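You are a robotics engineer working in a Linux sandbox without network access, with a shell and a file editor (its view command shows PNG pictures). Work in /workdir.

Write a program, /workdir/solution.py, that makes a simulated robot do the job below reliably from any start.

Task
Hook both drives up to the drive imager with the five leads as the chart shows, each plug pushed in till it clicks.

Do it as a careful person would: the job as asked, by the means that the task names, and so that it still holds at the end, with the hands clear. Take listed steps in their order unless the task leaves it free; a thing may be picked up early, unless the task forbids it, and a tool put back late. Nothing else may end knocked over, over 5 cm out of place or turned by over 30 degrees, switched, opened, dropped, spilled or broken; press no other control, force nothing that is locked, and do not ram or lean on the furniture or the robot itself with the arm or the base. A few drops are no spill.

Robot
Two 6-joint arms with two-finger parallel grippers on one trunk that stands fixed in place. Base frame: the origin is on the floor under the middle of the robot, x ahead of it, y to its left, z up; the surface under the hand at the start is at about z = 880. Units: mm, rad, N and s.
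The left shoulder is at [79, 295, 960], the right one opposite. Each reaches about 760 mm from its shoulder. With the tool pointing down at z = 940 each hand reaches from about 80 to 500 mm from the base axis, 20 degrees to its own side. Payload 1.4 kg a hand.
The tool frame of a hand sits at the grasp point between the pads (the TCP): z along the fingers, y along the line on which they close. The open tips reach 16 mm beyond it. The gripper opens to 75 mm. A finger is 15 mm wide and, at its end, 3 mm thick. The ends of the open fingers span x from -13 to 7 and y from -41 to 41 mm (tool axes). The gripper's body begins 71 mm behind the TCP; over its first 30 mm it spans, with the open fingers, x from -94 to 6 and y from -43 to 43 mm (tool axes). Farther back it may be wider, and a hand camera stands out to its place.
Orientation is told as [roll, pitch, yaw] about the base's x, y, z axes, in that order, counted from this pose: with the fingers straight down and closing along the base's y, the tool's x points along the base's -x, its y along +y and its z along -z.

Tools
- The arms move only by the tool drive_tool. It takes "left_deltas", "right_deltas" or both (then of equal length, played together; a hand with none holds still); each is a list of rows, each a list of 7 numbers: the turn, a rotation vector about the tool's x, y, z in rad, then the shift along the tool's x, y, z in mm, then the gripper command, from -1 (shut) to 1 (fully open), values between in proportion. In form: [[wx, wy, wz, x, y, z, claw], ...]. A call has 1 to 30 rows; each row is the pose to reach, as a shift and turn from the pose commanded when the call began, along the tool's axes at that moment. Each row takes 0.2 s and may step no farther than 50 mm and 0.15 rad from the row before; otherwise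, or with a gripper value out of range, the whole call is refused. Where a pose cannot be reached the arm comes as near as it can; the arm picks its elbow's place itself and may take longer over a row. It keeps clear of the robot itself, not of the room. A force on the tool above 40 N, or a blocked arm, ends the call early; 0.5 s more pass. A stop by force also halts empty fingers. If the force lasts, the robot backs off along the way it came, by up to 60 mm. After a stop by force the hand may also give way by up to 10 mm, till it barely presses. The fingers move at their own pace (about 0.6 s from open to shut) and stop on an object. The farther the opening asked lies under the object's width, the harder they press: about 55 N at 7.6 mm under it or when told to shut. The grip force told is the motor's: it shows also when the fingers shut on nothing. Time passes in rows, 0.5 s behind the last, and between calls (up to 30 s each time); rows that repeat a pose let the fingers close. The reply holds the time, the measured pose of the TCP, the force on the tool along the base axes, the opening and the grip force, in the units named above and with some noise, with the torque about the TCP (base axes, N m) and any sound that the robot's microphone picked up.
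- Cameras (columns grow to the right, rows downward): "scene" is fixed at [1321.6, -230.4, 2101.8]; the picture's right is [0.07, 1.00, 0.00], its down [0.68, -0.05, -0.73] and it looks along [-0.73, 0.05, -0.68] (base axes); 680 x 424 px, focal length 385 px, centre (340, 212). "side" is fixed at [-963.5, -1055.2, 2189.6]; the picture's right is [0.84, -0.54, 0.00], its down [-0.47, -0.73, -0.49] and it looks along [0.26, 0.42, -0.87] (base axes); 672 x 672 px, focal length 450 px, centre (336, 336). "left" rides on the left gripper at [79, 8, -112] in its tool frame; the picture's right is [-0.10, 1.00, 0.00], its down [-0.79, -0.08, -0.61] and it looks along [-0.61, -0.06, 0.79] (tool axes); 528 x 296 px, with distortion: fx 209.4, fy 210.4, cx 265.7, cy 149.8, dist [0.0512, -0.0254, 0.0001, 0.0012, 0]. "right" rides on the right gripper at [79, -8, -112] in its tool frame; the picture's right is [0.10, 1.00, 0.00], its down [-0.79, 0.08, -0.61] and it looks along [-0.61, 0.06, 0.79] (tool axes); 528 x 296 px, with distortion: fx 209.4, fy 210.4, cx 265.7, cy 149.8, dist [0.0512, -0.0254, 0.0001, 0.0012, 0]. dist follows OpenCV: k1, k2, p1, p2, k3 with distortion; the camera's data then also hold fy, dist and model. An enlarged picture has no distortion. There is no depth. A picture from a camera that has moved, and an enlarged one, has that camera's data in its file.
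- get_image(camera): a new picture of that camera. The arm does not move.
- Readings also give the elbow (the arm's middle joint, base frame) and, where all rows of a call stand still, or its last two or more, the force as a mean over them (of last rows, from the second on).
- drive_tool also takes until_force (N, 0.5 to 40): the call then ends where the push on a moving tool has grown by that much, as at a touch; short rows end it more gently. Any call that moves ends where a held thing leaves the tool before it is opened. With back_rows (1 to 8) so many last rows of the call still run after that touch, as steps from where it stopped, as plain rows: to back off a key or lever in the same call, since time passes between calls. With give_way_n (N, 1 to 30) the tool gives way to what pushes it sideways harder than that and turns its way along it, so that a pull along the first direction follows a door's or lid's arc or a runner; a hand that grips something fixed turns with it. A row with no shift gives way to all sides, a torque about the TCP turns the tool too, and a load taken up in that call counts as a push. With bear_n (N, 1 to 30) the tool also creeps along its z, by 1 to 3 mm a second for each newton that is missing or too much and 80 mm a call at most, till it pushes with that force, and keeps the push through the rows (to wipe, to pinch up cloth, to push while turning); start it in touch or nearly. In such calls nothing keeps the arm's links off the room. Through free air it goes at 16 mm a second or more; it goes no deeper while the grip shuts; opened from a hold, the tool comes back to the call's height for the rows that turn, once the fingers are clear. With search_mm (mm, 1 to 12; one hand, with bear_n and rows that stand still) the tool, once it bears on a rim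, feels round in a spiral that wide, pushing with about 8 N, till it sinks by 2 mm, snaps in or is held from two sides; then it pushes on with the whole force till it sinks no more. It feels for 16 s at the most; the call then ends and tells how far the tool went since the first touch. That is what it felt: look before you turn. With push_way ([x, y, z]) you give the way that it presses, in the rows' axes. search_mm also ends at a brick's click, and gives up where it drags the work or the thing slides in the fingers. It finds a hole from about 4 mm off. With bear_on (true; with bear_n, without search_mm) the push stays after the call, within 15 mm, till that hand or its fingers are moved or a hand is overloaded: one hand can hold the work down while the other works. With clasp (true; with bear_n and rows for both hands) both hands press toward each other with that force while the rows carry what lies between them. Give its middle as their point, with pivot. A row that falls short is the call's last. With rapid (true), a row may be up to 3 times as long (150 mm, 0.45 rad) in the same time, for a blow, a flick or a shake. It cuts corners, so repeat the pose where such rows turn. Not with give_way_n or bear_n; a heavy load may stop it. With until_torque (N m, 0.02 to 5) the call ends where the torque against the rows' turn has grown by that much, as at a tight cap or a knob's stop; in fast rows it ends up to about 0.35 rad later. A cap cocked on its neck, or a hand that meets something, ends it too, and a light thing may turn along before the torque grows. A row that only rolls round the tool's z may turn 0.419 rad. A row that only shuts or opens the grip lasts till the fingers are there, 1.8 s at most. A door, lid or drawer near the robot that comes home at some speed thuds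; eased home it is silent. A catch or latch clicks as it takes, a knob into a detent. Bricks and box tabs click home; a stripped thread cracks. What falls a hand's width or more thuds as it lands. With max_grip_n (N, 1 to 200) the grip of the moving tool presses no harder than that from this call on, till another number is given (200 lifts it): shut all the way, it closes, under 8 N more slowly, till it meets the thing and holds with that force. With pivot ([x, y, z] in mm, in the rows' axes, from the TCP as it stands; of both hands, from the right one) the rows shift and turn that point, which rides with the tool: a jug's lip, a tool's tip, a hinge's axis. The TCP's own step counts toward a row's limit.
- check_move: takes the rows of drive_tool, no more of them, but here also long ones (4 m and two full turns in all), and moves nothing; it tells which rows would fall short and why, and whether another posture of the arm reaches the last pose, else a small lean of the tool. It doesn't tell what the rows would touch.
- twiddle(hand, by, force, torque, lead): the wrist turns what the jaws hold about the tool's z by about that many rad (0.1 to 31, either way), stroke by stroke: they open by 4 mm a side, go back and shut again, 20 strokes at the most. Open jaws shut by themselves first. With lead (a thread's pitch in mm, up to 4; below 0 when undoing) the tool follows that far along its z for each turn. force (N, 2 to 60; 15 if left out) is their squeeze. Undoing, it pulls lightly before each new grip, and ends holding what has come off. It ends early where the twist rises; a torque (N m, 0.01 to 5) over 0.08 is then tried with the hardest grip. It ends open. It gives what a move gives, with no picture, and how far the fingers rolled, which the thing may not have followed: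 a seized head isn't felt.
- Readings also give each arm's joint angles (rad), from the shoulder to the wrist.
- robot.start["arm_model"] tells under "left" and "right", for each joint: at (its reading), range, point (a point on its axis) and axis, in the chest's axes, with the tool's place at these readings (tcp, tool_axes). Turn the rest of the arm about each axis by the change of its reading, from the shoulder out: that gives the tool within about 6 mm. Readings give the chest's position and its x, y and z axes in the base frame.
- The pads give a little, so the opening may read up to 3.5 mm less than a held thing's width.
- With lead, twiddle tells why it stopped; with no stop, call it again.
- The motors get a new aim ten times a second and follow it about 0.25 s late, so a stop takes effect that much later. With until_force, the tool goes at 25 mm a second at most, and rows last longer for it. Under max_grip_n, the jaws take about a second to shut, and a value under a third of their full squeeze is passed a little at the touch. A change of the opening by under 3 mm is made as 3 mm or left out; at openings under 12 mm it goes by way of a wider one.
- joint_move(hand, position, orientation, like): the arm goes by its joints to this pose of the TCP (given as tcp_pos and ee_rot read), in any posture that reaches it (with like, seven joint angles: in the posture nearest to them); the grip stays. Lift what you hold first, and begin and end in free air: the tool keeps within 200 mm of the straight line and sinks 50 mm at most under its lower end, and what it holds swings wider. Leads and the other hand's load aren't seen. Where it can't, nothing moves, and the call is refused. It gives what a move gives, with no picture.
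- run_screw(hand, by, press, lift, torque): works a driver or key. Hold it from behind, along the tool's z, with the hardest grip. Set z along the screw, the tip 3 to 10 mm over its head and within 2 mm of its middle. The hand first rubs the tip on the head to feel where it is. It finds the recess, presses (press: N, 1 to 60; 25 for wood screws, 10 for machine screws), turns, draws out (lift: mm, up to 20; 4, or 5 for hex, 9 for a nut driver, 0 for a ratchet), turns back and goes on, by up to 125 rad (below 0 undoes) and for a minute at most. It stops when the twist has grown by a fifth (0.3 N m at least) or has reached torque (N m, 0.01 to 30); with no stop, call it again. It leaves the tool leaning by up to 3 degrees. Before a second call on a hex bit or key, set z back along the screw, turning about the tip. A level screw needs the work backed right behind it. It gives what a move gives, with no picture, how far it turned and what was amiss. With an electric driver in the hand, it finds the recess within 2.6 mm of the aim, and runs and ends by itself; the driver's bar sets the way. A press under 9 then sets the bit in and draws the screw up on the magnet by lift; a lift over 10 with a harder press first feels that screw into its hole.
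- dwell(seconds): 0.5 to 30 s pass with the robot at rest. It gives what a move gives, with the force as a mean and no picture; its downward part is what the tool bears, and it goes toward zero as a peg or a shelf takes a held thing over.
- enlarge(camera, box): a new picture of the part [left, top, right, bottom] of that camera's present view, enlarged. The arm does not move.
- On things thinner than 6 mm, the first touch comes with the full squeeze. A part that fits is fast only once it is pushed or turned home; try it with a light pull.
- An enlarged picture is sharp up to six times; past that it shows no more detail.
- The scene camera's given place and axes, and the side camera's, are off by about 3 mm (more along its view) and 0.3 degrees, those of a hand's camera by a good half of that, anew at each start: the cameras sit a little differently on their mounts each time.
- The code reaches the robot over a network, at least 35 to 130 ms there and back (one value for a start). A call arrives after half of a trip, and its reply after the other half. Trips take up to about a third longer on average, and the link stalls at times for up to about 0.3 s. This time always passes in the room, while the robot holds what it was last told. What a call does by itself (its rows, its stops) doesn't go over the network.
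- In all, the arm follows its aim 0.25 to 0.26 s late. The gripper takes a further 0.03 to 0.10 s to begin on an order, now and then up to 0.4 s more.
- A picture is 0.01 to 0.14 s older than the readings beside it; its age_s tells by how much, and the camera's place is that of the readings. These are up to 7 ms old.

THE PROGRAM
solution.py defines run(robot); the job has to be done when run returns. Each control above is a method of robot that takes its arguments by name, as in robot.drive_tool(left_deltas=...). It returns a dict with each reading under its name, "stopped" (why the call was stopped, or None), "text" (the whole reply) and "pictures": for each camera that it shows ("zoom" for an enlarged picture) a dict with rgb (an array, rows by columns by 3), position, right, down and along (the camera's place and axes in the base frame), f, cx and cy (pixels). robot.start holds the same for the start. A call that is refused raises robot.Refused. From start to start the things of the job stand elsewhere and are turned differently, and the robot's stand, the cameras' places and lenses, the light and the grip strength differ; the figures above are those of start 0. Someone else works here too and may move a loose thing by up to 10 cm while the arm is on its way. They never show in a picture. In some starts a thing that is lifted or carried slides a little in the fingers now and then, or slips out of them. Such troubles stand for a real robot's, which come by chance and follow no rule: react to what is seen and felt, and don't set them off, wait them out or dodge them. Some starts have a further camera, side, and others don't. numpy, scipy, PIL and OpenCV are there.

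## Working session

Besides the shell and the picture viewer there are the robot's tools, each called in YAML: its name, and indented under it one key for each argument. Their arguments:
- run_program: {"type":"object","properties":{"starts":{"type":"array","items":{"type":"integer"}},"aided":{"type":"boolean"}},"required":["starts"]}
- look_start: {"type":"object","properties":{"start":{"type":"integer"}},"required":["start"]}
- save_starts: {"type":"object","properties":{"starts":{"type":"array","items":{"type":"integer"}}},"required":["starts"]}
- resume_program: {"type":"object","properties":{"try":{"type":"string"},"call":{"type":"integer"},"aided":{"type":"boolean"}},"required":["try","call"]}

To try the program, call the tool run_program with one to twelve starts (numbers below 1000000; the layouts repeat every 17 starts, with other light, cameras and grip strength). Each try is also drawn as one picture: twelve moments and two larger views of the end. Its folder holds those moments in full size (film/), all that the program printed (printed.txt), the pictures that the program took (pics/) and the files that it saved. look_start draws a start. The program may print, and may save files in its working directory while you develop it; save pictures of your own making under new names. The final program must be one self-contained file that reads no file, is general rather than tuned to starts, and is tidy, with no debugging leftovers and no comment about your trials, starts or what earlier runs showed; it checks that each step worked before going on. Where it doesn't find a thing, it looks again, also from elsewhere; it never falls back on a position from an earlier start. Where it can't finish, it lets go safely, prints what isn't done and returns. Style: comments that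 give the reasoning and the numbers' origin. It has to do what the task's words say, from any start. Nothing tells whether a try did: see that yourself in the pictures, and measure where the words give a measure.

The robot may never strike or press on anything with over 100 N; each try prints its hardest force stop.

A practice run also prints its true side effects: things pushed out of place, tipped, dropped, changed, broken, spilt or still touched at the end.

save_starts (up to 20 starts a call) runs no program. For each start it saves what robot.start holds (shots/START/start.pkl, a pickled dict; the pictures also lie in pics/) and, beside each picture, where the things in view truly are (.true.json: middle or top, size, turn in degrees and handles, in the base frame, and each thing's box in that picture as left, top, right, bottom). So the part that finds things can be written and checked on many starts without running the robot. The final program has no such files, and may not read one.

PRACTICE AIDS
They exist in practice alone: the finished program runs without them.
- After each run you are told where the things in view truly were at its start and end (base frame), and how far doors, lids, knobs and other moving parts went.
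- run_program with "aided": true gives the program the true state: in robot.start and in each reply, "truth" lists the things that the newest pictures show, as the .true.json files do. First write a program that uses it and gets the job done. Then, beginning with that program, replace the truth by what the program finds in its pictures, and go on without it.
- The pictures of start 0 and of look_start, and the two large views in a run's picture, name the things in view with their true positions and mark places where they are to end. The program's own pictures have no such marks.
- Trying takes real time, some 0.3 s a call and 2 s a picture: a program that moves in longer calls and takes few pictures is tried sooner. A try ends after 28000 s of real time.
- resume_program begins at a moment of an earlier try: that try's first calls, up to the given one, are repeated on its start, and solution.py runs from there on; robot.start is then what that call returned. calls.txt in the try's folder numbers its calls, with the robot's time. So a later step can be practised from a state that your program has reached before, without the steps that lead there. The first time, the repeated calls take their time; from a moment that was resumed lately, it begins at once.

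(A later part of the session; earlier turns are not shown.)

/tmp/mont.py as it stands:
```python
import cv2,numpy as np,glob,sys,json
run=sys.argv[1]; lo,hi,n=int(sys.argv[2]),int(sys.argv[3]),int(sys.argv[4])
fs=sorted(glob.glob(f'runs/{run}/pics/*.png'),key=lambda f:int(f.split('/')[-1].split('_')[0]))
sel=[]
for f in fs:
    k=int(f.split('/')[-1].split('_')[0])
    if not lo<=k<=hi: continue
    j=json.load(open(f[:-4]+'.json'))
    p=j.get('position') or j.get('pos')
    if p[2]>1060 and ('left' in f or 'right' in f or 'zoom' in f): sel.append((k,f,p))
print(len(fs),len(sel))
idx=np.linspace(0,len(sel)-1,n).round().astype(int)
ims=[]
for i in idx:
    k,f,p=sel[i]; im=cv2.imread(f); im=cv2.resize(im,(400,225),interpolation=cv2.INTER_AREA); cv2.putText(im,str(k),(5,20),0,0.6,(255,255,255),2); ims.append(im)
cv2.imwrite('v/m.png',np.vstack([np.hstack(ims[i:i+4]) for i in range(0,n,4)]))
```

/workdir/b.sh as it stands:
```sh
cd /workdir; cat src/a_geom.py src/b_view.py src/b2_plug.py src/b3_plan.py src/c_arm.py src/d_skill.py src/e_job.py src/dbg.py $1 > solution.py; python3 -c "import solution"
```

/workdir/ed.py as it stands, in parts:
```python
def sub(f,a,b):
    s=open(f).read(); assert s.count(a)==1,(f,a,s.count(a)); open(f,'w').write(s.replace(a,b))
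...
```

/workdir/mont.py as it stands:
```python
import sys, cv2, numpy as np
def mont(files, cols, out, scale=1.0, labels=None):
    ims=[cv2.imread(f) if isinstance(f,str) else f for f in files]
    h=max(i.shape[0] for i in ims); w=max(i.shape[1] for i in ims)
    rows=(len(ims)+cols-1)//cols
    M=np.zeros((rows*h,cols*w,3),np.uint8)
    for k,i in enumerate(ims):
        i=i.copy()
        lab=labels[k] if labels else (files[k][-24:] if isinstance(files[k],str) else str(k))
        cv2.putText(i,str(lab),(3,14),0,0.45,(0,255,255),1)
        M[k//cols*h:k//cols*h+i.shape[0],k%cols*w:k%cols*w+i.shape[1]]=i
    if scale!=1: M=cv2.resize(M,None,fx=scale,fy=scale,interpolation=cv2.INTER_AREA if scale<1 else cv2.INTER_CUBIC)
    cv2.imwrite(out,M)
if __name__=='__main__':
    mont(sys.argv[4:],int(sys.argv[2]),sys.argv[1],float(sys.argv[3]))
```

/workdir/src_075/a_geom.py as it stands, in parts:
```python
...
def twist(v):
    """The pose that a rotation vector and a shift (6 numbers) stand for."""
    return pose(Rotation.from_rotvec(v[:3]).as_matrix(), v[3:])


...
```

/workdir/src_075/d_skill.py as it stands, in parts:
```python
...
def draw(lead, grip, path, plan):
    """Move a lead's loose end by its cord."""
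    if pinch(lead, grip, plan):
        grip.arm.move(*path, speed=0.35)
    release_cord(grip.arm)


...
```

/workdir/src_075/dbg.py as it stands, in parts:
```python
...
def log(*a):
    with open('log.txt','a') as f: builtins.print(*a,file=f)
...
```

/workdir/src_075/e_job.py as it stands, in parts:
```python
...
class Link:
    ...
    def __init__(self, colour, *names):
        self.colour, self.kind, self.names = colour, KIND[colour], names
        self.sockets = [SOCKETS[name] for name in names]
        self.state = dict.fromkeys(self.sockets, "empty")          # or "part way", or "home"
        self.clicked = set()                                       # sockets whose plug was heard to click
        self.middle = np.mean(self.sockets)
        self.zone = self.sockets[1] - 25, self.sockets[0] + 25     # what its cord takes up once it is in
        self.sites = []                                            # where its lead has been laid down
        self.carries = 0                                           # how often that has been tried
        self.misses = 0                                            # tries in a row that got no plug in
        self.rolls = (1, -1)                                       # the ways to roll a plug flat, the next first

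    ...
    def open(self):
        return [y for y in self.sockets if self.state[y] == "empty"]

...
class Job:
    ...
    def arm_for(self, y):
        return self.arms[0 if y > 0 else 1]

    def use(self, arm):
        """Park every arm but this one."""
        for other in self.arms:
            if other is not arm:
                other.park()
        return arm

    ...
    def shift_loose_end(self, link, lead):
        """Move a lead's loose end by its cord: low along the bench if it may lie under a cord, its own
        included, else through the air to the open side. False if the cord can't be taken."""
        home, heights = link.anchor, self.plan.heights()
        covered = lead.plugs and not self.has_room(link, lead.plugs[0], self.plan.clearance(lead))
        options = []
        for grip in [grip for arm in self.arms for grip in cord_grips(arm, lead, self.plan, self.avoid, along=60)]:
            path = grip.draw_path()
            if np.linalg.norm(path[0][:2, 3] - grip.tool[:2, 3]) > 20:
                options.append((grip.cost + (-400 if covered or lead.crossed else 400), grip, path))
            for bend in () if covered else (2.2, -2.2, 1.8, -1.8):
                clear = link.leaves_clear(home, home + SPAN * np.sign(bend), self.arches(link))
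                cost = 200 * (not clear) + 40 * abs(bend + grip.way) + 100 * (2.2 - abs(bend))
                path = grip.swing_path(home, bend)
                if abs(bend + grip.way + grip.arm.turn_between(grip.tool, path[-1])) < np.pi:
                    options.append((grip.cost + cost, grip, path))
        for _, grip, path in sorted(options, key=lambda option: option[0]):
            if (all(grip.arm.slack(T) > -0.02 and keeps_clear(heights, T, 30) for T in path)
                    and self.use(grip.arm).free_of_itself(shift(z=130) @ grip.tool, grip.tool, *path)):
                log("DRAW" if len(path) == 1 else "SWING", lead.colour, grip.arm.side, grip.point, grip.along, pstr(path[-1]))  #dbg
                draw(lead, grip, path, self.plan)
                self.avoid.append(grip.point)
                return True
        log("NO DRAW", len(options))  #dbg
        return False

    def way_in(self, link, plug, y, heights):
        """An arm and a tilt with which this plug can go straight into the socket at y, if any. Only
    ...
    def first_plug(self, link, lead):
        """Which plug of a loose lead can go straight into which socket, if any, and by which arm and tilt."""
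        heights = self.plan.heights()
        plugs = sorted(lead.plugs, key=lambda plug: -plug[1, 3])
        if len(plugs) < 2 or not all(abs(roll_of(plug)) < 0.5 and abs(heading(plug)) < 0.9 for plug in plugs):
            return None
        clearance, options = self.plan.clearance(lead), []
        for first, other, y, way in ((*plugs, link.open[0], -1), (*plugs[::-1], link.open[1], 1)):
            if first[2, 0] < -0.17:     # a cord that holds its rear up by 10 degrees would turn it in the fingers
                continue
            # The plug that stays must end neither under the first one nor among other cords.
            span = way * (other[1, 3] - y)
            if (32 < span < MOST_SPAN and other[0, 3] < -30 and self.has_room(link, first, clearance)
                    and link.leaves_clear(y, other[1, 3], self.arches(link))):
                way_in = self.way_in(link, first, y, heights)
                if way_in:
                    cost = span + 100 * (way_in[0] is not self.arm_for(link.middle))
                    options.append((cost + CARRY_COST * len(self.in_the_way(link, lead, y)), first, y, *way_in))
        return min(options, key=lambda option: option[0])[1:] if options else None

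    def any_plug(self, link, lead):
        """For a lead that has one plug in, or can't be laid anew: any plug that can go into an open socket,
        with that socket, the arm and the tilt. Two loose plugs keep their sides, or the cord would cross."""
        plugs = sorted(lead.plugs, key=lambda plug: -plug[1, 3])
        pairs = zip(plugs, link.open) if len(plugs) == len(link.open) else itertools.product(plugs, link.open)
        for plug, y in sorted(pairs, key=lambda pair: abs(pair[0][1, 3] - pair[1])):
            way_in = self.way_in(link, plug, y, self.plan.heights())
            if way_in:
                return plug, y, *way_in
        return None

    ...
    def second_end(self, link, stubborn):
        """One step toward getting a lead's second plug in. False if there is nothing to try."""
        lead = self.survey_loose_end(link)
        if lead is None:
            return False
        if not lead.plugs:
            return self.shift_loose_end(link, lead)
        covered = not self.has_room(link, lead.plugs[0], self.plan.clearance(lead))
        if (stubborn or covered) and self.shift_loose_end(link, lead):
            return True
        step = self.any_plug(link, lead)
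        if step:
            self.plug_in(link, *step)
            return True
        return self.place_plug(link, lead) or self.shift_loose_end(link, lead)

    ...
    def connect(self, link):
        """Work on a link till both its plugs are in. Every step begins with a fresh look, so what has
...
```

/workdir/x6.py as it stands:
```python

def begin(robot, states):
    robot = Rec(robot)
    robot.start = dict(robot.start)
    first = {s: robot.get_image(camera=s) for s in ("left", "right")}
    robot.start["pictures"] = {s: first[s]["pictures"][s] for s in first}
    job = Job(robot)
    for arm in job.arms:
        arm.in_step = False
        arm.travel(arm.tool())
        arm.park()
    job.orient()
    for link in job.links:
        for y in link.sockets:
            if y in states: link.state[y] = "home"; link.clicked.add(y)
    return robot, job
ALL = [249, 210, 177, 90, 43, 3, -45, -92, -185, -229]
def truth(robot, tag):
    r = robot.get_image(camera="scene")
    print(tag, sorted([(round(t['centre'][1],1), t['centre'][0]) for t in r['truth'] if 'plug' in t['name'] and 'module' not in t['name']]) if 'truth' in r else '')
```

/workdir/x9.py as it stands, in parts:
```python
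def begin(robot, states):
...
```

```bash
cd /workdir && cat > /tmp/e91.py <<'E'
from ed import *
f='src/e_job.py'
sub(f,'''            if first[2, 0] < -0.17:     # a cord that holds its rear up by 10 degrees would turn it in the fingers
                continue
''','''            # A cord that holds its rear up by 10 degrees may be an upright loop, which would turn it in
            # the fingers. Once the lead has been laid down it is a mere kink, which seldom does.
            pitched = first[2, 0] < -0.17
            if pitched and not link.sites:
                continue
''')
sub(f,'''cost = span + 100 * (way_in[0] is not self.arm_for(link.middle))''','''cost = span + 100 * (way_in[0] is not self.arm_for(link.middle)) + 100 * pitched''')
sub(f,'''        with that socket, the arm and the tilt. Two loose plugs keep their sides, or the cord would cross."""
        plugs = sorted''','''        with that socket, the arm and the tilt. Two loose plugs keep their sides, or the cord would cross;
        for the same reason the one goes last that would be carried past its fellow."""
        def cost(plug, y):
            passes = any((other[1, 3] - y) * (link.middle - y) < 0 for other in plugs if other is not plug)
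            return passes, abs(plug[1, 3] - y)

        plugs = sorted''')
sub(f,'''key=lambda pair: abs(pair[0][1, 3] - pair[1])):''','''key=lambda pair: cost(*pair)):''')
sub(f,'''        self.misses = 0     ''','''        self.draws = 0                                             # and how often its loose end was moved
        self.misses = 0     ''')
sub(f,'''                draw(lead, grip, path, self.plan)
''','''                draw(lead, grip, path, self.plan)
                link.draws += 1
''')
sub(f,'''        if (stubborn or covered) and self.shift_loose_end(link, lead):
''','''        # Carried off as it lies, an end that crosses its own cord would pull the loop tight into a twist.
        looped = lead.crossed and link.draws < 2
        if looped: log("LOOPED")  #dbg
        if (stubborn or covered or looped) and self.shift_loose_end(link, lead):
''')
E
PYTHONPATH=. python3 /tmp/e91.py && cat x6.py > x9.py && cat >> x9.py <<'E'
def run(robot):
    robot, job = begin(robot, [177, 3, 210])
    job.connect(job.links[1])
    job.use(None)
    log("RESULT", [l.state for l in job.links])
E
sh b.sh x9.py; python3 - <<'E'
import glob
run='runs/076_start98765'
z=sorted(int(f.split('/')[-1].split('_')[0]) for f in glob.glob(run+'/pics/*_zoom.png'))
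L=[l.split() for l in open(run+'/calls.txt') if l.strip() and l[0].isdigit()]
e=[l for l in L if l[-1]=='enlarge']
print([(k,l[0],l[1]) for k,l in zip(z,e) if 290<k<320 or 840<k<930])
E
```

```text
[(291, '257', '444.8'), (292, '258', '445.0'), (294, '260', '447.8'), (295, '261', '447.9'), (305, '271', '461.3'), (306, '272', '461.5'), (309, '274', '463.1'), (311, '276', '468.6'), (312, '277', '468.7'), (318, '283', '479.5'), (319, '284', '479.7'), (843, '790', '1251.3'), (847, '794', '1257.5'), (848, '795', '1257.7'), (850, '797', '1259.4'), (853, '800', '1264.1'), (854, '801', '1264.2'), (856, '803', '1265.8'), (861, '808', '1282.6'), (863, '810', '1284.5'), (872, '819', '1304.2'), (877, '823', '1310.5'), (878, '824', '1310.7'), (880, '826', '1312.3'), (883, '829', '1317.0'), (884, '830', '1317.2'), (886, '832', '1318.8'), (889, '835', '1330.2'), (890, '836', '1330.4'), (895, '841', '1338.6'), (896, '842', '1338.8'), (898, '844', '1341.5'), (899, '845', '1341.7'), (909, '855', '1357.8'), (910, '856', '1357.9'), (912, '858', '1359.6'), (915, '861', '1367.1'), (917, '863', '1369.1'), (929, '874', '1386.8')]
```

resume_program:
  try: "076_start98765"
  call: 274

```text
start 98765: the program ran to its end; ended at 608 s after 96 calls; force stops 0; side effects: none; picture: runs/078_start98765/film.png
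truly, at the start (base frame, mm): red data lead middle [321.0, -119.0, 743.0]; red data plug middle [393.0, -54.0, 745.0], turned -65.0 degrees; red data plug middle [417.0, -105.0, 745.0], turned -65.0 degrees; yellow power lead middle [580.0, 410.0, 743.0]; yellow power plug middle [674.0, 390.0, 745.0], turned -119.0 degrees; yellow power plug middle [647.0, 341.0, 745.0], turned -119.0 degrees; green serial lead middle [339.0, 31.0, 743.0]; green serial plug middle [434.0, 43.0, 745.0], turned -99.0 degrees; green serial plug middle [425.0, -12.0, 745.0], turned -99.0 degrees; yellow power lead middle [361.0, -298.0, 743.0]; yellow power plug middle [439.0, -241.0, 745.0], turned -70.0 degrees; yellow power plug middle [458.0, -293.0, 745.0], turned -70.0 degrees; blue data lead middle [308.0, 128.0, 743.0]; blue data plug middle [395.0, 170.0, 745.0], turned -81.0 degrees; blue data plug middle [404.0, 114.0, 745.0], turned -81.0 degrees; slim graphics card middle [465.0, 570.0, 783.0], turned -90.0 degrees
truly, at the end (base frame, mm): red data lead middle [384.0, 138.0, 759.0]; red data plug middle [466.0, 225.0, 776.0], turned -89.0 degrees; red data plug middle [466.0, 58.0, 776.0], turned -90.0 degrees; yellow power lead middle [580.0, 410.0, 743.0]; yellow power plug middle [674.0, 390.0, 745.0], turned -119.0 degrees; yellow power plug middle [647.0, 341.0, 745.0], turned -119.0 degrees; green serial lead middle [385.0, 105.0, 756.0]; green serial plug middle [466.0, 192.0, 775.0], turned -90.0 degrees; green serial plug middle [466.0, 18.0, 776.0], turned -91.0 degrees; yellow power lead middle [317.0, -108.0, 743.0]; yellow power plug middle [406.0, -55.0, 745.0], turned -78.0 degrees; yellow power plug middle [412.0, -144.0, 745.0], turned -91.0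 degrees; blue data lead middle [318.0, -257.0, 744.0]; blue data plug middle [409.0, -233.0, 745.0], turned -94.0 degrees; blue data plug middle [411.0, -289.0, 746.0], turned -92.0 degrees; plug-in power module middle [320.0, 573.0, 763.0], turned -90.0 degrees
```

```bash
cd /workdir && grep -E "seen|LOOPED|DRAW|SWING|PLACE|PLUG|PUSH|RESULT|ERROR" runs/078_start98765/log.txt | cut -c1-200; python3 /tmp/mont.py 078_start98765 0 2000 8; cat x6.py > x9.py && cat >> x9.py <<'E'
def run(robot):
    robot, job = begin(robot, [177, 3])
    job.links[1].sites, job.links[1].carries = [290], 1
    job.connect(job.links[1])
    job.use(None)
    log("RESULT", [l.state for l in job.links])
E
sh b.sh x9.py
```

```text
20 seen red (-65,244,67) [300] | yellow (-72,-71,12) [132] | yellow (-66,-160,0) [36]
LOOPED
DRAW red left [-89.3 175.3] 54.0 [-130.6  159.1   26. ] ypr [-110.    0. -180.]
38 seen red (-52,226,49) [300] | yellow (-72,-71,12) [138] | yellow (-66,-160,0) [30]
NO PLACE [-52.4 226.5   9.5] ypr [49.3 13.5 -1.3] 0
SWING red left [-116.42  153.87] 78.0 [-198.1  176.7   21. ] ypr [126.1   0.  180. ]
57 seen red (-131,99,-67 ROLL-18) [300] | yellow (-72,-71,12) [138] | yellow (-66,-160,0) [36]
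DRAW red left [-178.27  166.28] 66.0 [-214.3  181.7   26. ] ypr [135.9   0.  180. ]
75 seen red (-159,118,-67) [300] | yellow (-72,-71,12) [132] | yellow (-66,-160,-1) [36]
PLUG red [-160.   118.1   10.2] ypr [-67.5  18.9  -1.4] to 43 left tilt 0.5
  PUSH OK
RESULT [{177.0: 'home', 3: 'home'}, {210.0: 'home', 43: 'home'}, {249.0: 'empty', 90: 'empty'}, {-45: 'empty', -185.0: 'empty'}, {-92: 'empty', -229.0: 'empty'}]
31 19
```

View /workdir/v/m.png

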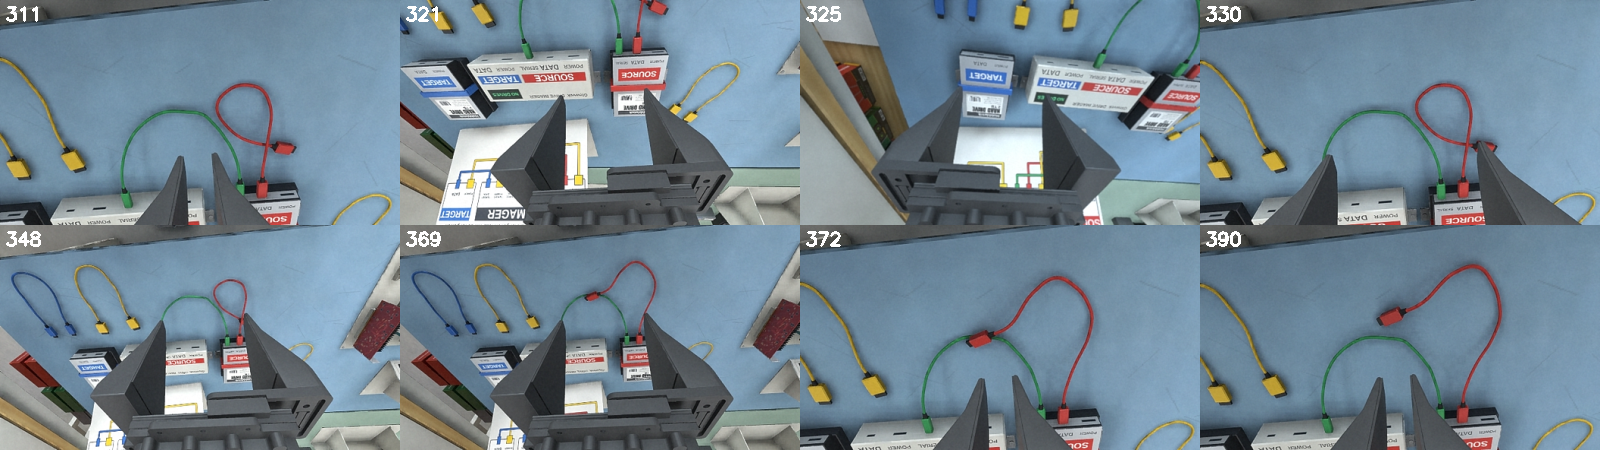

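resume_program:
  try: "076_start98765"
  call: 194

```text
start 98765: the program ran to its end; ended at 437 s after 77 calls; force stops 0; side effects: none; picture: runs/079_start98765/film.png
truly, at the start (base frame, mm): red data lead middle [321.0, -119.0, 743.0]; red data plug middle [393.0, -54.0, 745.0], turned -65.0 degrees; red data plug middle [417.0, -105.0, 745.0], turned -65.0 degrees; yellow power lead middle [580.0, 410.0, 743.0]; yellow power plug middle [674.0, 390.0, 745.0], turned -119.0 degrees; yellow power plug middle [647.0, 341.0, 745.0], turned -119.0 degrees; green serial lead middle [339.0, 31.0, 743.0]; green serial plug middle [434.0, 43.0, 745.0], turned -99.0 degrees; green serial plug middle [425.0, -12.0, 745.0], turned -99.0 degrees; yellow power lead middle [361.0, -298.0, 743.0]; yellow power plug middle [439.0, -241.0, 745.0], turned -70.0 degrees; yellow power plug middle [458.0, -293.0, 745.0], turned -70.0 degrees; blue data lead middle [308.0, 128.0, 743.0]; blue data plug middle [395.0, 170.0, 745.0], turned -81.0 degrees; blue data plug middle [404.0, 114.0, 745.0], turned -81.0 degrees; slim graphics card middle [465.0, 570.0, 783.0], turned -90.0 degrees
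truly, at the end (base frame, mm): red data lead middle [383.0, 140.0, 758.0]; red data plug middle [466.0, 225.0, 776.0], turned -90.0 degrees; red data plug middle [466.0, 58.0, 776.0], turned -91.0 degrees; yellow power lead middle [580.0, 410.0, 743.0]; yellow power plug middle [674.0, 390.0, 745.0], turned -119.0 degrees; yellow power plug middle [647.0, 341.0, 745.0], turned -119.0 degrees; green serial lead middle [384.0, 105.0, 758.0]; green serial plug middle [466.0, 192.0, 776.0], turned -90.0 degrees; green serial plug middle [466.0, 18.0, 776.0], turned -90.0 degrees; yellow power lead middle [317.0, -108.0, 743.0]; yellow power plug middle [406.0, -55.0, 745.0], turned -78.0 degrees; yellow power plug middle [412.0, -144.0, 745.0], turned -91.0 degrees; blue data lead middle [318.0, -257.0, 744.0]; blue data plug middle [409.0, -233.0, 745.0], turned -94.0 degrees; blue data plug middle [411.0, -289.0, 746.0], turned -92.0 degrees; plug-in power module middle [320.0, 573.0, 763.0], turned -90.0 degrees
```

```bash
cd /workdir && sh b.sh && python3 final.py /tmp/fin.py && cp -r src src_080
```

```text
undefined set()
unused []
unused attrs []
1992 lines; 0 over 120
```

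run_program:
  starts: [617,98765,464,474,471,462,470,468,475,466,473,460]

```text
start 617: the program ran to its end; ended at 858 s after 573 calls; force stops 0; side effects: none; picture: runs/080_start617/film.png
truly, at the start (base frame, mm): red data lead middle [304.0, -79.0, 743.0]; red data plug middle [400.0, -95.0, 745.0], turned -115.0 degrees; red data plug middle [375.0, -141.0, 745.0], turned -115.0 degrees; yellow power lead middle [401.0, 318.0, 743.0]; yellow power plug middle [475.0, 380.0, 745.0], turned -67.0 degrees; yellow power plug middle [497.0, 329.0, 745.0], turned -67.0 degrees; green serial lead middle [312.0, -8.0, 768.0]; green serial plug middle [392.0, 18.0, 746.0], turned -42.0 degrees; green serial plug middle [404.0, -30.0, 749.0], turned -15.0 degrees; yellow power lead middle [630.0, -330.0, 743.0]; yellow power plug middle [674.0, -238.0, 745.0], turned -70.0 degrees; yellow power plug middle [693.0, -291.0, 745.0], turned -70.0 degrees; blue data lead middle [336.0, 96.0, 743.0]; blue data plug middle [432.0, 105.0, 745.0], turned -101.0 degrees; blue data plug middle [421.0, 50.0, 745.0], turned -101.0 degrees; plug-in power module middle [320.0, 523.0, 763.0], turned -90.0 degrees
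truly, at the end (base frame, mm): red data lead middle [382.0, 92.0, 761.0]; red data plug middle [466.0, 175.0, 776.0], turned -90.0 degrees; red data plug middle [466.0, 8.0, 776.0], turned -90.0 degrees; yellow power lead middle [380.0, 135.0, 763.0]; yellow power plug middle [466.0, 214.0, 776.0], turned -90.0 degrees; yellow power plug middle [466.0, 55.0, 775.0], turned -91.0 degrees; green serial lead middle [384.0, 54.0, 758.0]; green serial plug middle [466.0, 142.0, 776.0], turned -90.0 degrees; green serial plug middle [466.0, -32.0, 776.0], turned -90.0 degrees; yellow power lead middle [388.0, -173.0, 759.0]; yellow power plug middle [466.0, -80.0, 776.0], turned -90.0 degrees; yellow power plug middle [466.0, -220.0, 776.0], turned -91.0 degrees; blue data lead middle [378.0, -195.0, 760.0]; blue data plug middle [466.0, -127.0, 776.0], turned -90.0 degrees; blue data plug middle [466.0, -264.0, 776.0], turned -90.0 degrees; plug-in power module middle [320.0, 523.0, 763.0], turned -90.0 degrees
All ten plugs are home.

start 98765: the program ran to its end; ended at 690 s after 492 calls; force stops 0; side effects: none; picture: runs/080_start98765/film.png
truly, at the start (base frame, mm): red data lead middle [321.0, -119.0, 743.0]; red data plug middle [393.0, -54.0, 745.0], turned -65.0 degrees; red data plug middle [417.0, -105.0, 745.0], turned -65.0 degrees; yellow power lead middle [580.0, 410.0, 743.0]; yellow power plug middle [674.0, 390.0, 745.0], turned -119.0 degrees; yellow power plug middle [647.0, 341.0, 745.0], turned -119.0 degrees; green serial lead middle [339.0, 31.0, 743.0]; green serial plug middle [434.0, 43.0, 745.0], turned -99.0 degrees; green serial plug middle [425.0, -12.0, 745.0], turned -99.0 degrees; yellow power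 lead middle [361.0, -298.0, 743.0]; yellow power plug middle [439.0, -241.0, 745.0], turned -70.0 degrees; yellow power plug middle [458.0, -293.0, 745.0], turned -70.0 degrees; blue data lead middle [308.0, 128.0, 743.0]; blue data plug middle [395.0, 170.0, 745.0], turned -81.0 degrees; blue data plug middle [404.0, 114.0, 745.0], turned -81.0 degrees; slim graphics card middle [465.0, 570.0, 783.0], turned -90.0 degrees
truly, at the end (base frame, mm): red data lead middle [383.0, 140.0, 759.0]; red data plug middle [466.0, 225.0, 776.0], turned -90.0 degrees; red data plug middle [466.0, 58.0, 776.0], turned -91.0 degrees; yellow power lead middle [381.0, 186.0, 759.0]; yellow power plug middle [466.0, 264.0, 776.0], turned -90.0 degrees; yellow power plug middle [466.0, 105.0, 775.0], turned -90.0 degrees; green serial lead middle [384.0, 105.0, 757.0]; green serial plug middle [466.0, 192.0, 776.0], turned -90.0 degrees; green serial plug middle [466.0, 18.0, 776.0], turned -90.0 degrees; yellow power lead middle [379.0, -100.0, 759.0]; yellow power plug middle [466.0, -30.0, 776.0], turned -90.0 degrees; yellow power plug middle [466.0, -170.0, 775.0], turned -90.0 degrees; blue data lead middle [377.0, -145.0, 764.0]; blue data plug middle [466.0, -77.0, 776.0], turned -89.0 degrees; blue data plug middle [466.0, -214.0, 776.0], turned -90.0 degrees; plug-in power module middle [320.0, 573.0, 763.0], turned -90.0 degrees
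All ten plugs are home.

start 464: the program ran to its end; ended at 767 s after 537 calls; force stops 0; side effects: none; picture: runs/080_start464/film.png
truly, at the start (base frame, mm): red data lead middle [304.0, -79.0, 743.0]; red data plug middle [400.0, -95.0, 745.0], turned -115.0 degrees; red data plug middle [375.0, -141.0, 745.0], turned -115.0 degrees; yellow power lead middle [401.0, 318.0, 743.0]; yellow power plug middle [475.0, 380.0, 745.0], turned -67.0 degrees; yellow power plug middle [497.0, 329.0, 745.0], turned -67.0 degrees; green serial lead middle [312.0, -8.0, 768.0]; green serial plug middle [392.0, 18.0, 746.0], turned -42.0 degrees; green serial plug middle [404.0, -30.0, 749.0], turned -15.0 degrees; yellow power lead middle [630.0, -330.0, 743.0]; yellow power plug middle [674.0, -238.0, 745.0], turned -70.0 degrees; yellow power plug middle [693.0, -291.0, 745.0], turned -70.0 degrees; blue data lead middle [336.0, 96.0, 743.0]; blue data plug middle [432.0, 105.0, 745.0], turned -101.0 degrees; blue data plug middle [421.0, 50.0, 745.0], turned -101.0 degrees; plug-in power module middle [320.0, 523.0, 763.0], turned -90.0 degrees
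truly, at the end (base frame, mm): red data lead middle [383.0, 90.0, 759.0]; red data plug middle [466.0, 175.0, 776.0], turned -90.0 degrees; red data plug middle [466.0, 8.0, 776.0], turned -90.0 degrees; yellow power lead middle [381.0, 134.0, 759.0]; yellow power plug middle [466.0, 214.0, 776.0], turned -90.0 degrees; yellow power plug middle [465.0, 56.0, 776.0], turned -91.0 degrees; green serial lead middle [383.0, 55.0, 761.0]; green serial plug middle [466.0, 142.0, 776.0], turned -90.0 degrees; green serial plug middle [466.0, -32.0, 776.0], turned -90.0 degrees; yellow power lead middle [388.0, -173.0, 759.0]; yellow power plug middle [466.0, -80.0, 776.0], turned -90.0 degrees; yellow power plug middle [466.0, -220.0, 776.0], turned -90.0 degrees; blue data lead middle [379.0, -194.0, 758.0]; blue data plug middle [466.0, -128.0, 776.0], turned -89.0 degrees; blue data plug middle [466.0, -264.0, 776.0], turned -91.0 degrees; plug-in power module middle [320.0, 523.0, 763.0], turned -90.0 degrees
All ten plugs are home.

start 474: the program ran to its end; ended at 763 s after 555 calls; force stops 0; side effects: none; picture: runs/080_start474/film.png
truly, at the start (base frame, mm): red data lead middle [289.0, 91.0, 744.0]; red data plug middle [384.0, 114.0, 746.0], turned -93.0 degrees; red data plug middle [378.0, 58.0, 745.0], turned -92.0 degrees; yellow power lead middle [615.0, 457.0, 743.0]; yellow power plug middle [708.0, 482.0, 745.0], turned -92.0 degrees; yellow power plug middle [707.0, 426.0, 745.0], turned -92.0 degrees; green serial lead middle [355.0, 107.0, 743.0]; green serial plug middle [440.0, 151.0, 745.0], turned -79.0 degrees; green serial plug middle [451.0, 96.0, 745.0], turned -79.0 degrees; yellow power lead middle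 [438.0, -264.0, 743.0]; yellow power plug middle [527.0, -226.0, 745.0], turned -83.0 degrees; yellow power plug middle [533.0, -281.0, 745.0], turned -83.0 degrees; blue data lead middle [391.0, 277.0, 743.0]; blue data plug middle [477.0, 321.0, 745.0], turned -79.0 degrees; blue data plug middle [487.0, 266.0, 745.0], turned -79.0 degrees; laser printer cord middle [634.0, -516.0, 937.0]
truly, at the end (base frame, mm): red data lead middle [432.0, 243.0, 759.0]; red data plug middle [515.0, 324.0, 775.0], turned -88.0 degrees; red data plug middle [516.0, 158.0, 776.0], turned -92.0 degrees; yellow power lead middle [431.0, 284.0, 761.0]; yellow power plug middle [516.0, 364.0, 776.0], turned -90.0 degrees; yellow power plug middle [516.0, 205.0, 776.0], turned -90.0 degrees; green serial lead middle [433.0, 205.0, 757.0]; green serial plug middle [515.0, 292.0, 775.0], turned -91.0 degrees; green serial plug middle [516.0, 118.0, 775.0], turned -90.0 degrees; yellow power lead middle [429.0, -1.0, 758.0]; yellow power plug middle [516.0, 70.0, 776.0], turned -89.0 degrees; yellow power plug middle [516.0, -70.0, 776.0], turned -90.0 degrees; blue data lead middle [428.0, -44.0, 761.0]; blue data plug middle [516.0, 23.0, 776.0], turned -90.0 degrees; blue data plug middle [516.0, -114.0, 776.0], turned -90.0 degrees
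All ten plugs are home.

start 471: the program ran to its end; ended at 707 s after 505 calls; force stops 0; side effects: none; picture: runs/080_start471/film.png
truly, at the start (base frame, mm): red data lead middle [321.0, -119.0, 743.0]; red data plug middle [393.0, -54.0, 745.0], turned -65.0 degrees; red data plug middle [417.0, -105.0, 745.0], turned -65.0 degrees; yellow power lead middle [580.0, 410.0, 743.0]; yellow power plug middle [674.0, 390.0, 745.0], turned -119.0 degrees; yellow power plug middle [647.0, 341.0, 745.0], turned -119.0 degrees; green serial lead middle [339.0, 31.0, 743.0]; green serial plug middle [434.0, 43.0, 745.0], turned -99.0 degrees; green serial plug middle [425.0, -12.0, 745.0], turned -99.0 degrees; yellow power lead middle [361.0, -298.0, 743.0]; yellow power plug middle [439.0, -241.0, 745.0], turned -70.0 degrees; yellow power plug middle [458.0, -293.0, 745.0], turned -70.0 degrees; blue data lead middle [308.0, 128.0, 743.0]; blue data plug middle [395.0, 170.0, 745.0], turned -81.0 degrees; blue data plug middle [404.0, 114.0, 745.0], turned -81.0 degrees
truly, at the end (base frame, mm): red data lead middle [382.0, 141.0, 759.0]; red data plug middle [466.0, 225.0, 776.0], turned -90.0 degrees; red data plug middle [465.0, 58.0, 776.0], turned -92.0 degrees; yellow power lead middle [381.0, 186.0, 760.0]; yellow power plug middle [466.0, 264.0, 776.0], turned -90.0 degrees; yellow power plug middle [466.0, 105.0, 776.0], turned -91.0 degrees; green serial lead middle [384.0, 105.0, 757.0]; green serial plug middle [466.0, 192.0, 775.0], turned -90.0 degrees; green serial plug middle [466.0, 18.0, 776.0], turned -90.0 degrees; yellow power lead middle [379.0, -100.0, 758.0]; yellow power plug middle [466.0, -30.0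, 776.0], turned -90.0 degrees; yellow power plug middle [466.0, -170.0, 776.0], turned -91.0 degrees; blue data lead middle [379.0, -144.0, 759.0]; blue data plug middle [466.0, -77.0, 776.0], turned -89.0 degrees; blue data plug middle [466.0, -214.0, 776.0], turned -90.0 degrees; plug-in power module middle [320.0, 573.0, 763.0], turned -90.0 degrees
All ten plugs are home.

start 462: the program ran to its end; ended at 875 s after 619 calls; force stops 0; side effects: none; picture: runs/080_start462/film.png
truly, at the start (base frame, mm): red data lead middle [364.0, -42.0, 743.0]; red data plug middle [460.0, -49.0, 745.0], turned -111.0 degrees; red data plug middle [439.0, -102.0, 745.0], turned -111.0 degrees; yellow power lead middle [639.0, 427.0, 743.0]; yellow power plug middle [735.0, 420.0, 745.0], turned -110.0 degrees; yellow power plug middle [716.0, 368.0, 745.0], turned -110.0 degrees; green serial lead middle [358.0, 73.0, 744.0]; green serial plug middle [455.0, 75.0, 746.0], turned -106.0 degrees; green serial plug middle [438.0, 21.0, 745.0], turned -105.0 degrees; yellow power lead middle [676.0, -359.0, 742.0]; yellow power plug middle [736.0, -283.0, 745.0], turned -55.0 degrees; yellow power plug middle [768.0, -329.0, 745.0], turned -55.0 degrees; blue data lead middle [388.0, 104.0, 743.0]; blue data plug middle [447.0, 178.0, 745.0], turned -60.0 degrees; blue data plug middle [484.0, 132.0, 745.0], turned -57.0 degrees; laser printer cord middle [634.0, -566.0, 937.0]
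truly, at the end (base frame, mm): red data lead middle [433.0, 191.0, 758.0]; red data plug middle [516.0, 275.0, 776.0], turned -89.0 degrees; red data plug middle [516.0, 108.0, 776.0], turned -91.0 degrees; yellow power lead middle [432.0, 234.0, 758.0]; yellow power plug middle [516.0, 314.0, 776.0], turned -90.0 degrees; yellow power plug middle [516.0, 155.0, 776.0], turned -91.0 degrees; green serial lead middle [434.0, 155.0, 757.0]; green serial plug middle [516.0, 242.0, 776.0], turned -90.0 degrees; green serial plug middle [516.0, 68.0, 776.0], turned -90.0 degrees; yellow power lead middle [429.0, -51.0, 760.0]; yellow power plug middle [516.0, 20.0, 776.0], turned -90.0 degrees; yellow power plug middle [516.0, -120.0, 776.0], turned -91.0 degrees; blue data lead middle [429.0, -95.0, 759.0]; blue data plug middle [516.0, -27.0, 776.0], turned -90.0 degrees; blue data plug middle [516.0, -164.0, 775.0], turned -90.0 degrees
All ten plugs are home.

start 470: the program ran to its end; ended at 652 s after 485 calls; force stops 0; side effects: none; picture: runs/080_start470/film.png
truly, at the start (base frame, mm): red data lead middle [347.0, -117.0, 743.0]; red data plug middle [426.0, -62.0, 745.0], turned -73.0 degrees; red data plug middle [443.0, -116.0, 745.0], turned -73.0 degrees; yellow power lead middle [453.0, 338.0, 743.0]; yellow power plug middle [525.0, 402.0, 745.0], turned -65.0 degrees; yellow power plug middle [548.0, 351.0, 745.0], turned -65.0 degrees; green serial lead middle [324.0, 62.0, 743.0]; green serial plug middle [416.0, 34.0, 745.0], turned -124.0 degrees; green serial plug middle [385.0, -12.0, 745.0], turned -123.0 degrees; yellow power lead middle [488.0, -351.0, 743.0]; yellow power plug middle [569.0, -298.0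, 745.0], turned -73.0 degrees; yellow power plug middle [585.0, -351.0, 745.0], turned -73.0 degrees; blue data lead middle [293.0, 80.0, 744.0]; blue data plug middle [358.0, 151.0, 745.0], turned -58.0 degrees; blue data plug middle [387.0, 104.0, 746.0], turned -60.0 degrees
truly, at the end (base frame, mm): red data lead middle [382.0, 141.0, 758.0]; red data plug middle [466.0, 225.0, 776.0], turned -89.0 degrees; red data plug middle [466.0, 58.0, 776.0], turned -91.0 degrees; yellow power lead middle [382.0, 184.0, 758.0]; yellow power plug middle [466.0, 264.0, 775.0], turned -90.0 degrees; yellow power plug middle [466.0, 105.0, 776.0], turned -90.0 degrees; green serial lead middle [384.0, 105.0, 758.0]; green serial plug middle [466.0, 192.0, 776.0], turned -90.0 degrees; green serial plug middle [466.0, 18.0, 776.0], turned -91.0 degrees; yellow power lead middle [379.0, -100.0, 758.0]; yellow power plug middle [466.0, -30.0, 776.0], turned -90.0 degrees; yellow power plug middle [466.0, -170.0, 776.0], turned -90.0 degrees; blue data lead middle [378.0, -145.0, 759.0]; blue data plug middle [466.0, -77.0, 776.0], turned -90.0 degrees; blue data plug middle [466.0, -214.0, 776.0], turned -90.0 degrees; plug-in power module middle [320.0, 573.0, 763.0], turned -90.0 degrees
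All ten plugs are home.

start 468: the program ran to its end; ended at 788 s after 529 calls; force stops 0; side effects: none; picture: runs/080_start468/film.png
truly, at the start (base frame, mm): red data lead middle [260.0, -65.0, 743.0]; red data plug middle [355.0, -46.0, 745.0], turned -96.0 degrees; red data plug middle [350.0, -101.0, 745.0], turned -95.0 degrees; yellow power lead middle [386.0, 374.0, 743.0]; yellow power plug middle [470.0, 421.0, 745.0], turned -78.0 degrees; yellow power plug middle [482.0, 367.0, 745.0], turned -78.0 degrees; green serial lead middle [341.0, 2.0, 743.0]; green serial plug middle [430.0, 31.0, 745.0], turned -84.0 degrees; green serial plug middle [436.0, -24.0, 745.0], turned -84.0 degrees; yellow power lead middle [409.0, -343.0, 743.0]; yellow power plug middle [501.0, -313.0, 745.0], turned -89.0 degrees; yellow power plug middle [502.0, -369.0, 745.0], turned -89.0 degrees; blue data lead middle [322.0, 135.0, 743.0]; blue data plug middle [418.0, 139.0, 745.0], turned -104.0 degrees; blue data plug middle [405.0, 85.0, 745.0], turned -104.0 degrees; plug-in power module middle [320.0, 573.0, 763.0], turned -90.0 degrees
truly, at the end (base frame, mm): red data lead middle [381.0, 142.0, 768.0]; red data plug middle [466.0, 58.0, 776.0], turned 90.0 degrees; red data plug middle [466.0, 225.0, 776.0], turned 90.0 degrees; yellow power lead middle [379.0, 184.0, 766.0]; yellow power plug middle [466.0, 264.0, 776.0], turned -90.0 degrees; yellow power plug middle [466.0, 105.0, 776.0], turned -91.0 degrees; green serial lead middle [383.0, 108.0, 760.0]; green serial plug middle [466.0, 192.0, 776.0], turned -90.0 degrees; green serial plug middle [466.0, 18.0, 776.0], turned -90.0 degrees; yellow power lead middle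 [379.0, -100.0, 758.0]; yellow power plug middle [466.0, -30.0, 776.0], turned -90.0 degrees; yellow power plug middle [466.0, -170.0, 776.0], turned -90.0 degrees; blue data lead middle [378.0, -146.0, 760.0]; blue data plug middle [466.0, -77.0, 776.0], turned -90.0 degrees; blue data plug middle [466.0, -214.0, 775.0], turned -90.0 degrees; plug-in power module middle [320.0, 573.0, 763.0], turned -90.0 degrees
All ten plugs are home.

start 475: the program ran to its end; ended at 778 s after 555 calls; force stops 0; side effects: none; picture: runs/080_start475/film.png
truly, at the start (base frame, mm): red data lead middle [252.0, -16.0, 743.0]; red data plug middle [346.0, 6.0, 745.0], turned -94.0 degrees; red data plug middle [343.0, -50.0, 745.0], turned -94.0 degrees; yellow power lead middle [352.0, 465.0, 743.0]; yellow power plug middle [449.0, 471.0, 745.0], turned -104.0 degrees; yellow power plug middle [436.0, 416.0, 745.0], turned -103.0 degrees; green serial lead middle [339.0, 67.0, 743.0]; green serial plug middle [435.0, 94.0, 745.0], turned -95.0 degrees; green serial plug middle [431.0, 38.0, 745.0], turned -95.0 degrees; yellow power lead middle [392.0, -338.0, 743.0]; yellow power plug middle [457.0, -267.0, 745.0], turned -59.0 degrees; yellow power plug middle [486.0, -314.0, 745.0], turned -59.0 degrees; blue data lead middle [236.0, 94.0, 742.0]; blue data plug middle [327.0, 122.0, 745.0], turned -90.0 degrees; blue data plug middle [329.0, 66.0, 746.0], turned -91.0 degrees; plug-in power module middle [320.0, 624.0, 763.0], turned -90.0 degrees
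truly, at the end (base frame, mm): red data lead middle [382.0, 189.0, 760.0]; red data plug middle [466.0, 275.0, 776.0], turned -89.0 degrees; red data plug middle [466.0, 108.0, 776.0], turned -91.0 degrees; yellow power lead middle [381.0, 234.0, 761.0]; yellow power plug middle [465.0, 314.0, 776.0], turned -90.0 degrees; yellow power plug middle [466.0, 155.0, 776.0], turned -91.0 degrees; green serial lead middle [383.0, 152.0, 759.0]; green serial plug middle [466.0, 242.0, 775.0], turned -90.0 degrees; green serial plug middle [466.0, 68.0, 776.0], turned -90.0 degrees; yellow power lead middle [378.0, -52.0, 763.0]; yellow power plug middle [466.0, 20.0, 775.0], turned -90.0 degrees; yellow power plug middle [466.0, -120.0, 776.0], turned -90.0 degrees; blue data lead middle [378.0, -94.0, 765.0]; blue data plug middle [466.0, -164.0, 776.0], turned 90.0 degrees; blue data plug middle [466.0, -27.0, 776.0], turned 90.0 degrees; laser printer cord middle [584.0, -566.0, 937.0]
All ten plugs are home.

start 466: the program ran to its end; ended at 694 s after 477 calls; force stops 0; side effects: none; picture: runs/080_start466/film.png
truly, at the start (base frame, mm): red data lead middle [341.0, -49.0, 743.0]; red data plug middle [436.0, -64.0, 745.0], turned -116.0 degrees; red data plug middle [411.0, -115.0, 745.0], turned -116.0 degrees; yellow power lead middle [478.0, 474.0, 743.0]; yellow power plug middle [570.0, 445.0, 745.0], turned -124.0 degrees; yellow power plug middle [539.0, 399.0, 745.0], turned -124.0 degrees; green serial lead middle [316.0, 59.0, 743.0]; green serial plug middle [411.0, 41.0, 745.0], turned -118.0 degrees; green serial plug middle [385.0, -9.0, 745.0], turned -118.0 degrees; yellow power lead middle [598.0, -301.0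, 743.0]; yellow power plug middle [694.0, -275.0, 745.0], turned -99.0 degrees; yellow power plug middle [685.0, -330.0, 745.0], turned -99.0 degrees; blue data lead middle [341.0, 158.0, 743.0]; blue data plug middle [437.0, 146.0, 745.0], turned -114.0 degrees; blue data plug middle [414.0, 94.0, 745.0], turned -114.0 degrees; plug-in power module middle [320.0, 573.0, 763.0], turned -90.0 degrees
truly, at the end (base frame, mm): red data lead middle [382.0, 141.0, 760.0]; red data plug middle [466.0, 225.0, 775.0], turned -90.0 degrees; red data plug middle [466.0, 58.0, 776.0], turned -90.0 degrees; yellow power lead middle [380.0, 185.0, 764.0]; yellow power plug middle [466.0, 264.0, 776.0], turned -90.0 degrees; yellow power plug middle [466.0, 105.0, 776.0], turned -90.0 degrees; green serial lead middle [383.0, 105.0, 759.0]; green serial plug middle [466.0, 192.0, 776.0], turned -90.0 degrees; green serial plug middle [466.0, 18.0, 776.0], turned -90.0 degrees; yellow power lead middle [379.0, -93.0, 761.0]; yellow power plug middle [466.0, -170.0, 775.0], turned 90.0 degrees; yellow power plug middle [466.0, -30.0, 776.0], turned 90.0 degrees; blue data lead middle [378.0, -145.0, 761.0]; blue data plug middle [466.0, -77.0, 776.0], turned -89.0 degrees; blue data plug middle [466.0, -214.0, 776.0], turned -90.0 degrees; plug-in power module middle [320.0, 573.0, 763.0], turned -90.0 degrees
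All ten plugs are home.

start 473: the program ran to its end; ended at 709 s after 493 calls; force stops 0; side effects: none; picture: runs/080_start473/film.png
truly, at the start (base frame, mm): red data lead middle [303.0, -152.0, 743.0]; red data plug middle [394.0, -120.0, 745.0], turned -87.0 degrees; red data plug middle [396.0, -176.0, 745.0], turned -87.0 degrees; yellow power lead middle [534.0, 341.0, 743.0]; yellow power plug middle [621.0, 383.0, 745.0], turned -81.0 degrees; yellow power plug middle [630.0, 328.0, 745.0], turned -81.0 degrees; green serial lead middle [347.0, -21.0, 743.0]; green serial plug middle [440.0, 3.0, 745.0], turned -92.0 degrees; green serial plug middle [438.0, -53.0, 745.0], turned -92.0 degrees; yellow power lead middle [484.0, -412.0, 743.0]; yellow power plug middle [577.0, -387.0, 745.0], turned -92.0 degrees; yellow power plug middle [575.0, -443.0, 745.0], turned -92.0 degrees; blue data lead middle [348.0, 123.0, 743.0]; blue data plug middle [439.0, 153.0, 745.0], turned -88.0 degrees; blue data plug middle [441.0, 97.0, 745.0], turned -88.0 degrees; plug-in power module middle [320.0, 523.0, 763.0], turned -90.0 degrees
truly, at the end (base frame, mm): red data lead middle [382.0, 91.0, 761.0]; red data plug middle [466.0, 175.0, 776.0], turned -90.0 degrees; red data plug middle [466.0, 8.0, 776.0], turned -90.0 degrees; yellow power lead middle [380.0, 135.0, 762.0]; yellow power plug middle [466.0, 214.0, 776.0], turned -90.0 degrees; yellow power plug middle [465.0, 55.0, 776.0], turned -91.0 degrees; green serial lead middle [385.0, 57.0, 758.0]; green serial plug middle [466.0, 142.0, 776.0], turned -89.0 degrees; green serial plug middle [466.0, -32.0, 776.0], turned -91.0 degrees; yellow power lead middle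 [379.0, -151.0, 758.0]; yellow power plug middle [466.0, -80.0, 776.0], turned -90.0 degrees; yellow power plug middle [466.0, -220.0, 776.0], turned -90.0 degrees; blue data lead middle [378.0, -195.0, 759.0]; blue data plug middle [466.0, -127.0, 775.0], turned -90.0 degrees; blue data plug middle [466.0, -264.0, 776.0], turned -90.0 degrees; plug-in power module middle [320.0, 523.0, 763.0], turned -90.0 degrees
All ten plugs are home.

start 460: the program ran to its end; ended at 773 s after 534 calls; force stops 0; side effects: none; picture: runs/080_start460/film.png
truly, at the start (base frame, mm): red data lead middle [283.0, -25.0, 743.0]; red data plug middle [379.0, -31.0, 745.0], turned -110.0 degrees; red data plug middle [359.0, -84.0, 745.0], turned -110.0 degrees; yellow power lead middle [358.0, 404.0, 743.0]; yellow power plug middle [449.0, 370.0, 745.0], turned -127.0 degrees; yellow power plug middle [415.0, 325.0, 745.0], turned -127.0 degrees; green serial lead middle [287.0, 68.0, 743.0]; green serial plug middle [379.0, 98.0, 745.0], turned -88.0 degrees; green serial plug middle [380.0, 42.0, 745.0], turned -88.0 degrees; yellow power lead middle [463.0, -304.0, 743.0]; yellow power plug middle [556.0, -278.0, 745.0], turned -91.0 degrees; yellow power plug middle [555.0, -334.0, 745.0], turned -91.0 degrees; blue data lead middle [286.0, 173.0, 743.0]; blue data plug middle [379.0, 197.0, 745.0], turned -92.0 degrees; blue data plug middle [377.0, 141.0, 745.0], turned -92.0 degrees
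truly, at the end (base frame, mm): red data lead middle [381.0, 194.0, 764.0]; red data plug middle [465.0, 109.0, 775.0], turned 88.0 degrees; red data plug middle [466.0, 275.0, 776.0], turned 91.0 degrees; yellow power lead middle [380.0, 235.0, 764.0]; yellow power plug middle [466.0, 314.0, 776.0], turned -90.0 degrees; yellow power plug middle [466.0, 155.0, 775.0], turned -91.0 degrees; green serial lead middle [383.0, 154.0, 759.0]; green serial plug middle [465.0, 241.0, 775.0], turned -88.0 degrees; green serial plug middle [466.0, 68.0, 776.0], turned -91.0 degrees; yellow power lead middle [379.0, -51.0, 758.0]; yellow power plug middle [466.0, 20.0, 776.0], turned -90.0 degrees; yellow power plug middle [466.0, -120.0, 776.0], turned -90.0 degrees; blue data lead middle [378.0, -95.0, 761.0]; blue data plug middle [466.0, -27.0, 776.0], turned -89.0 degrees; blue data plug middle [466.0, -164.0, 776.0], turned -90.0 degrees; laser printer plug middle [630.0, -482.0, 1000.0], turned 0.0 degrees
All ten plugs are home.
```

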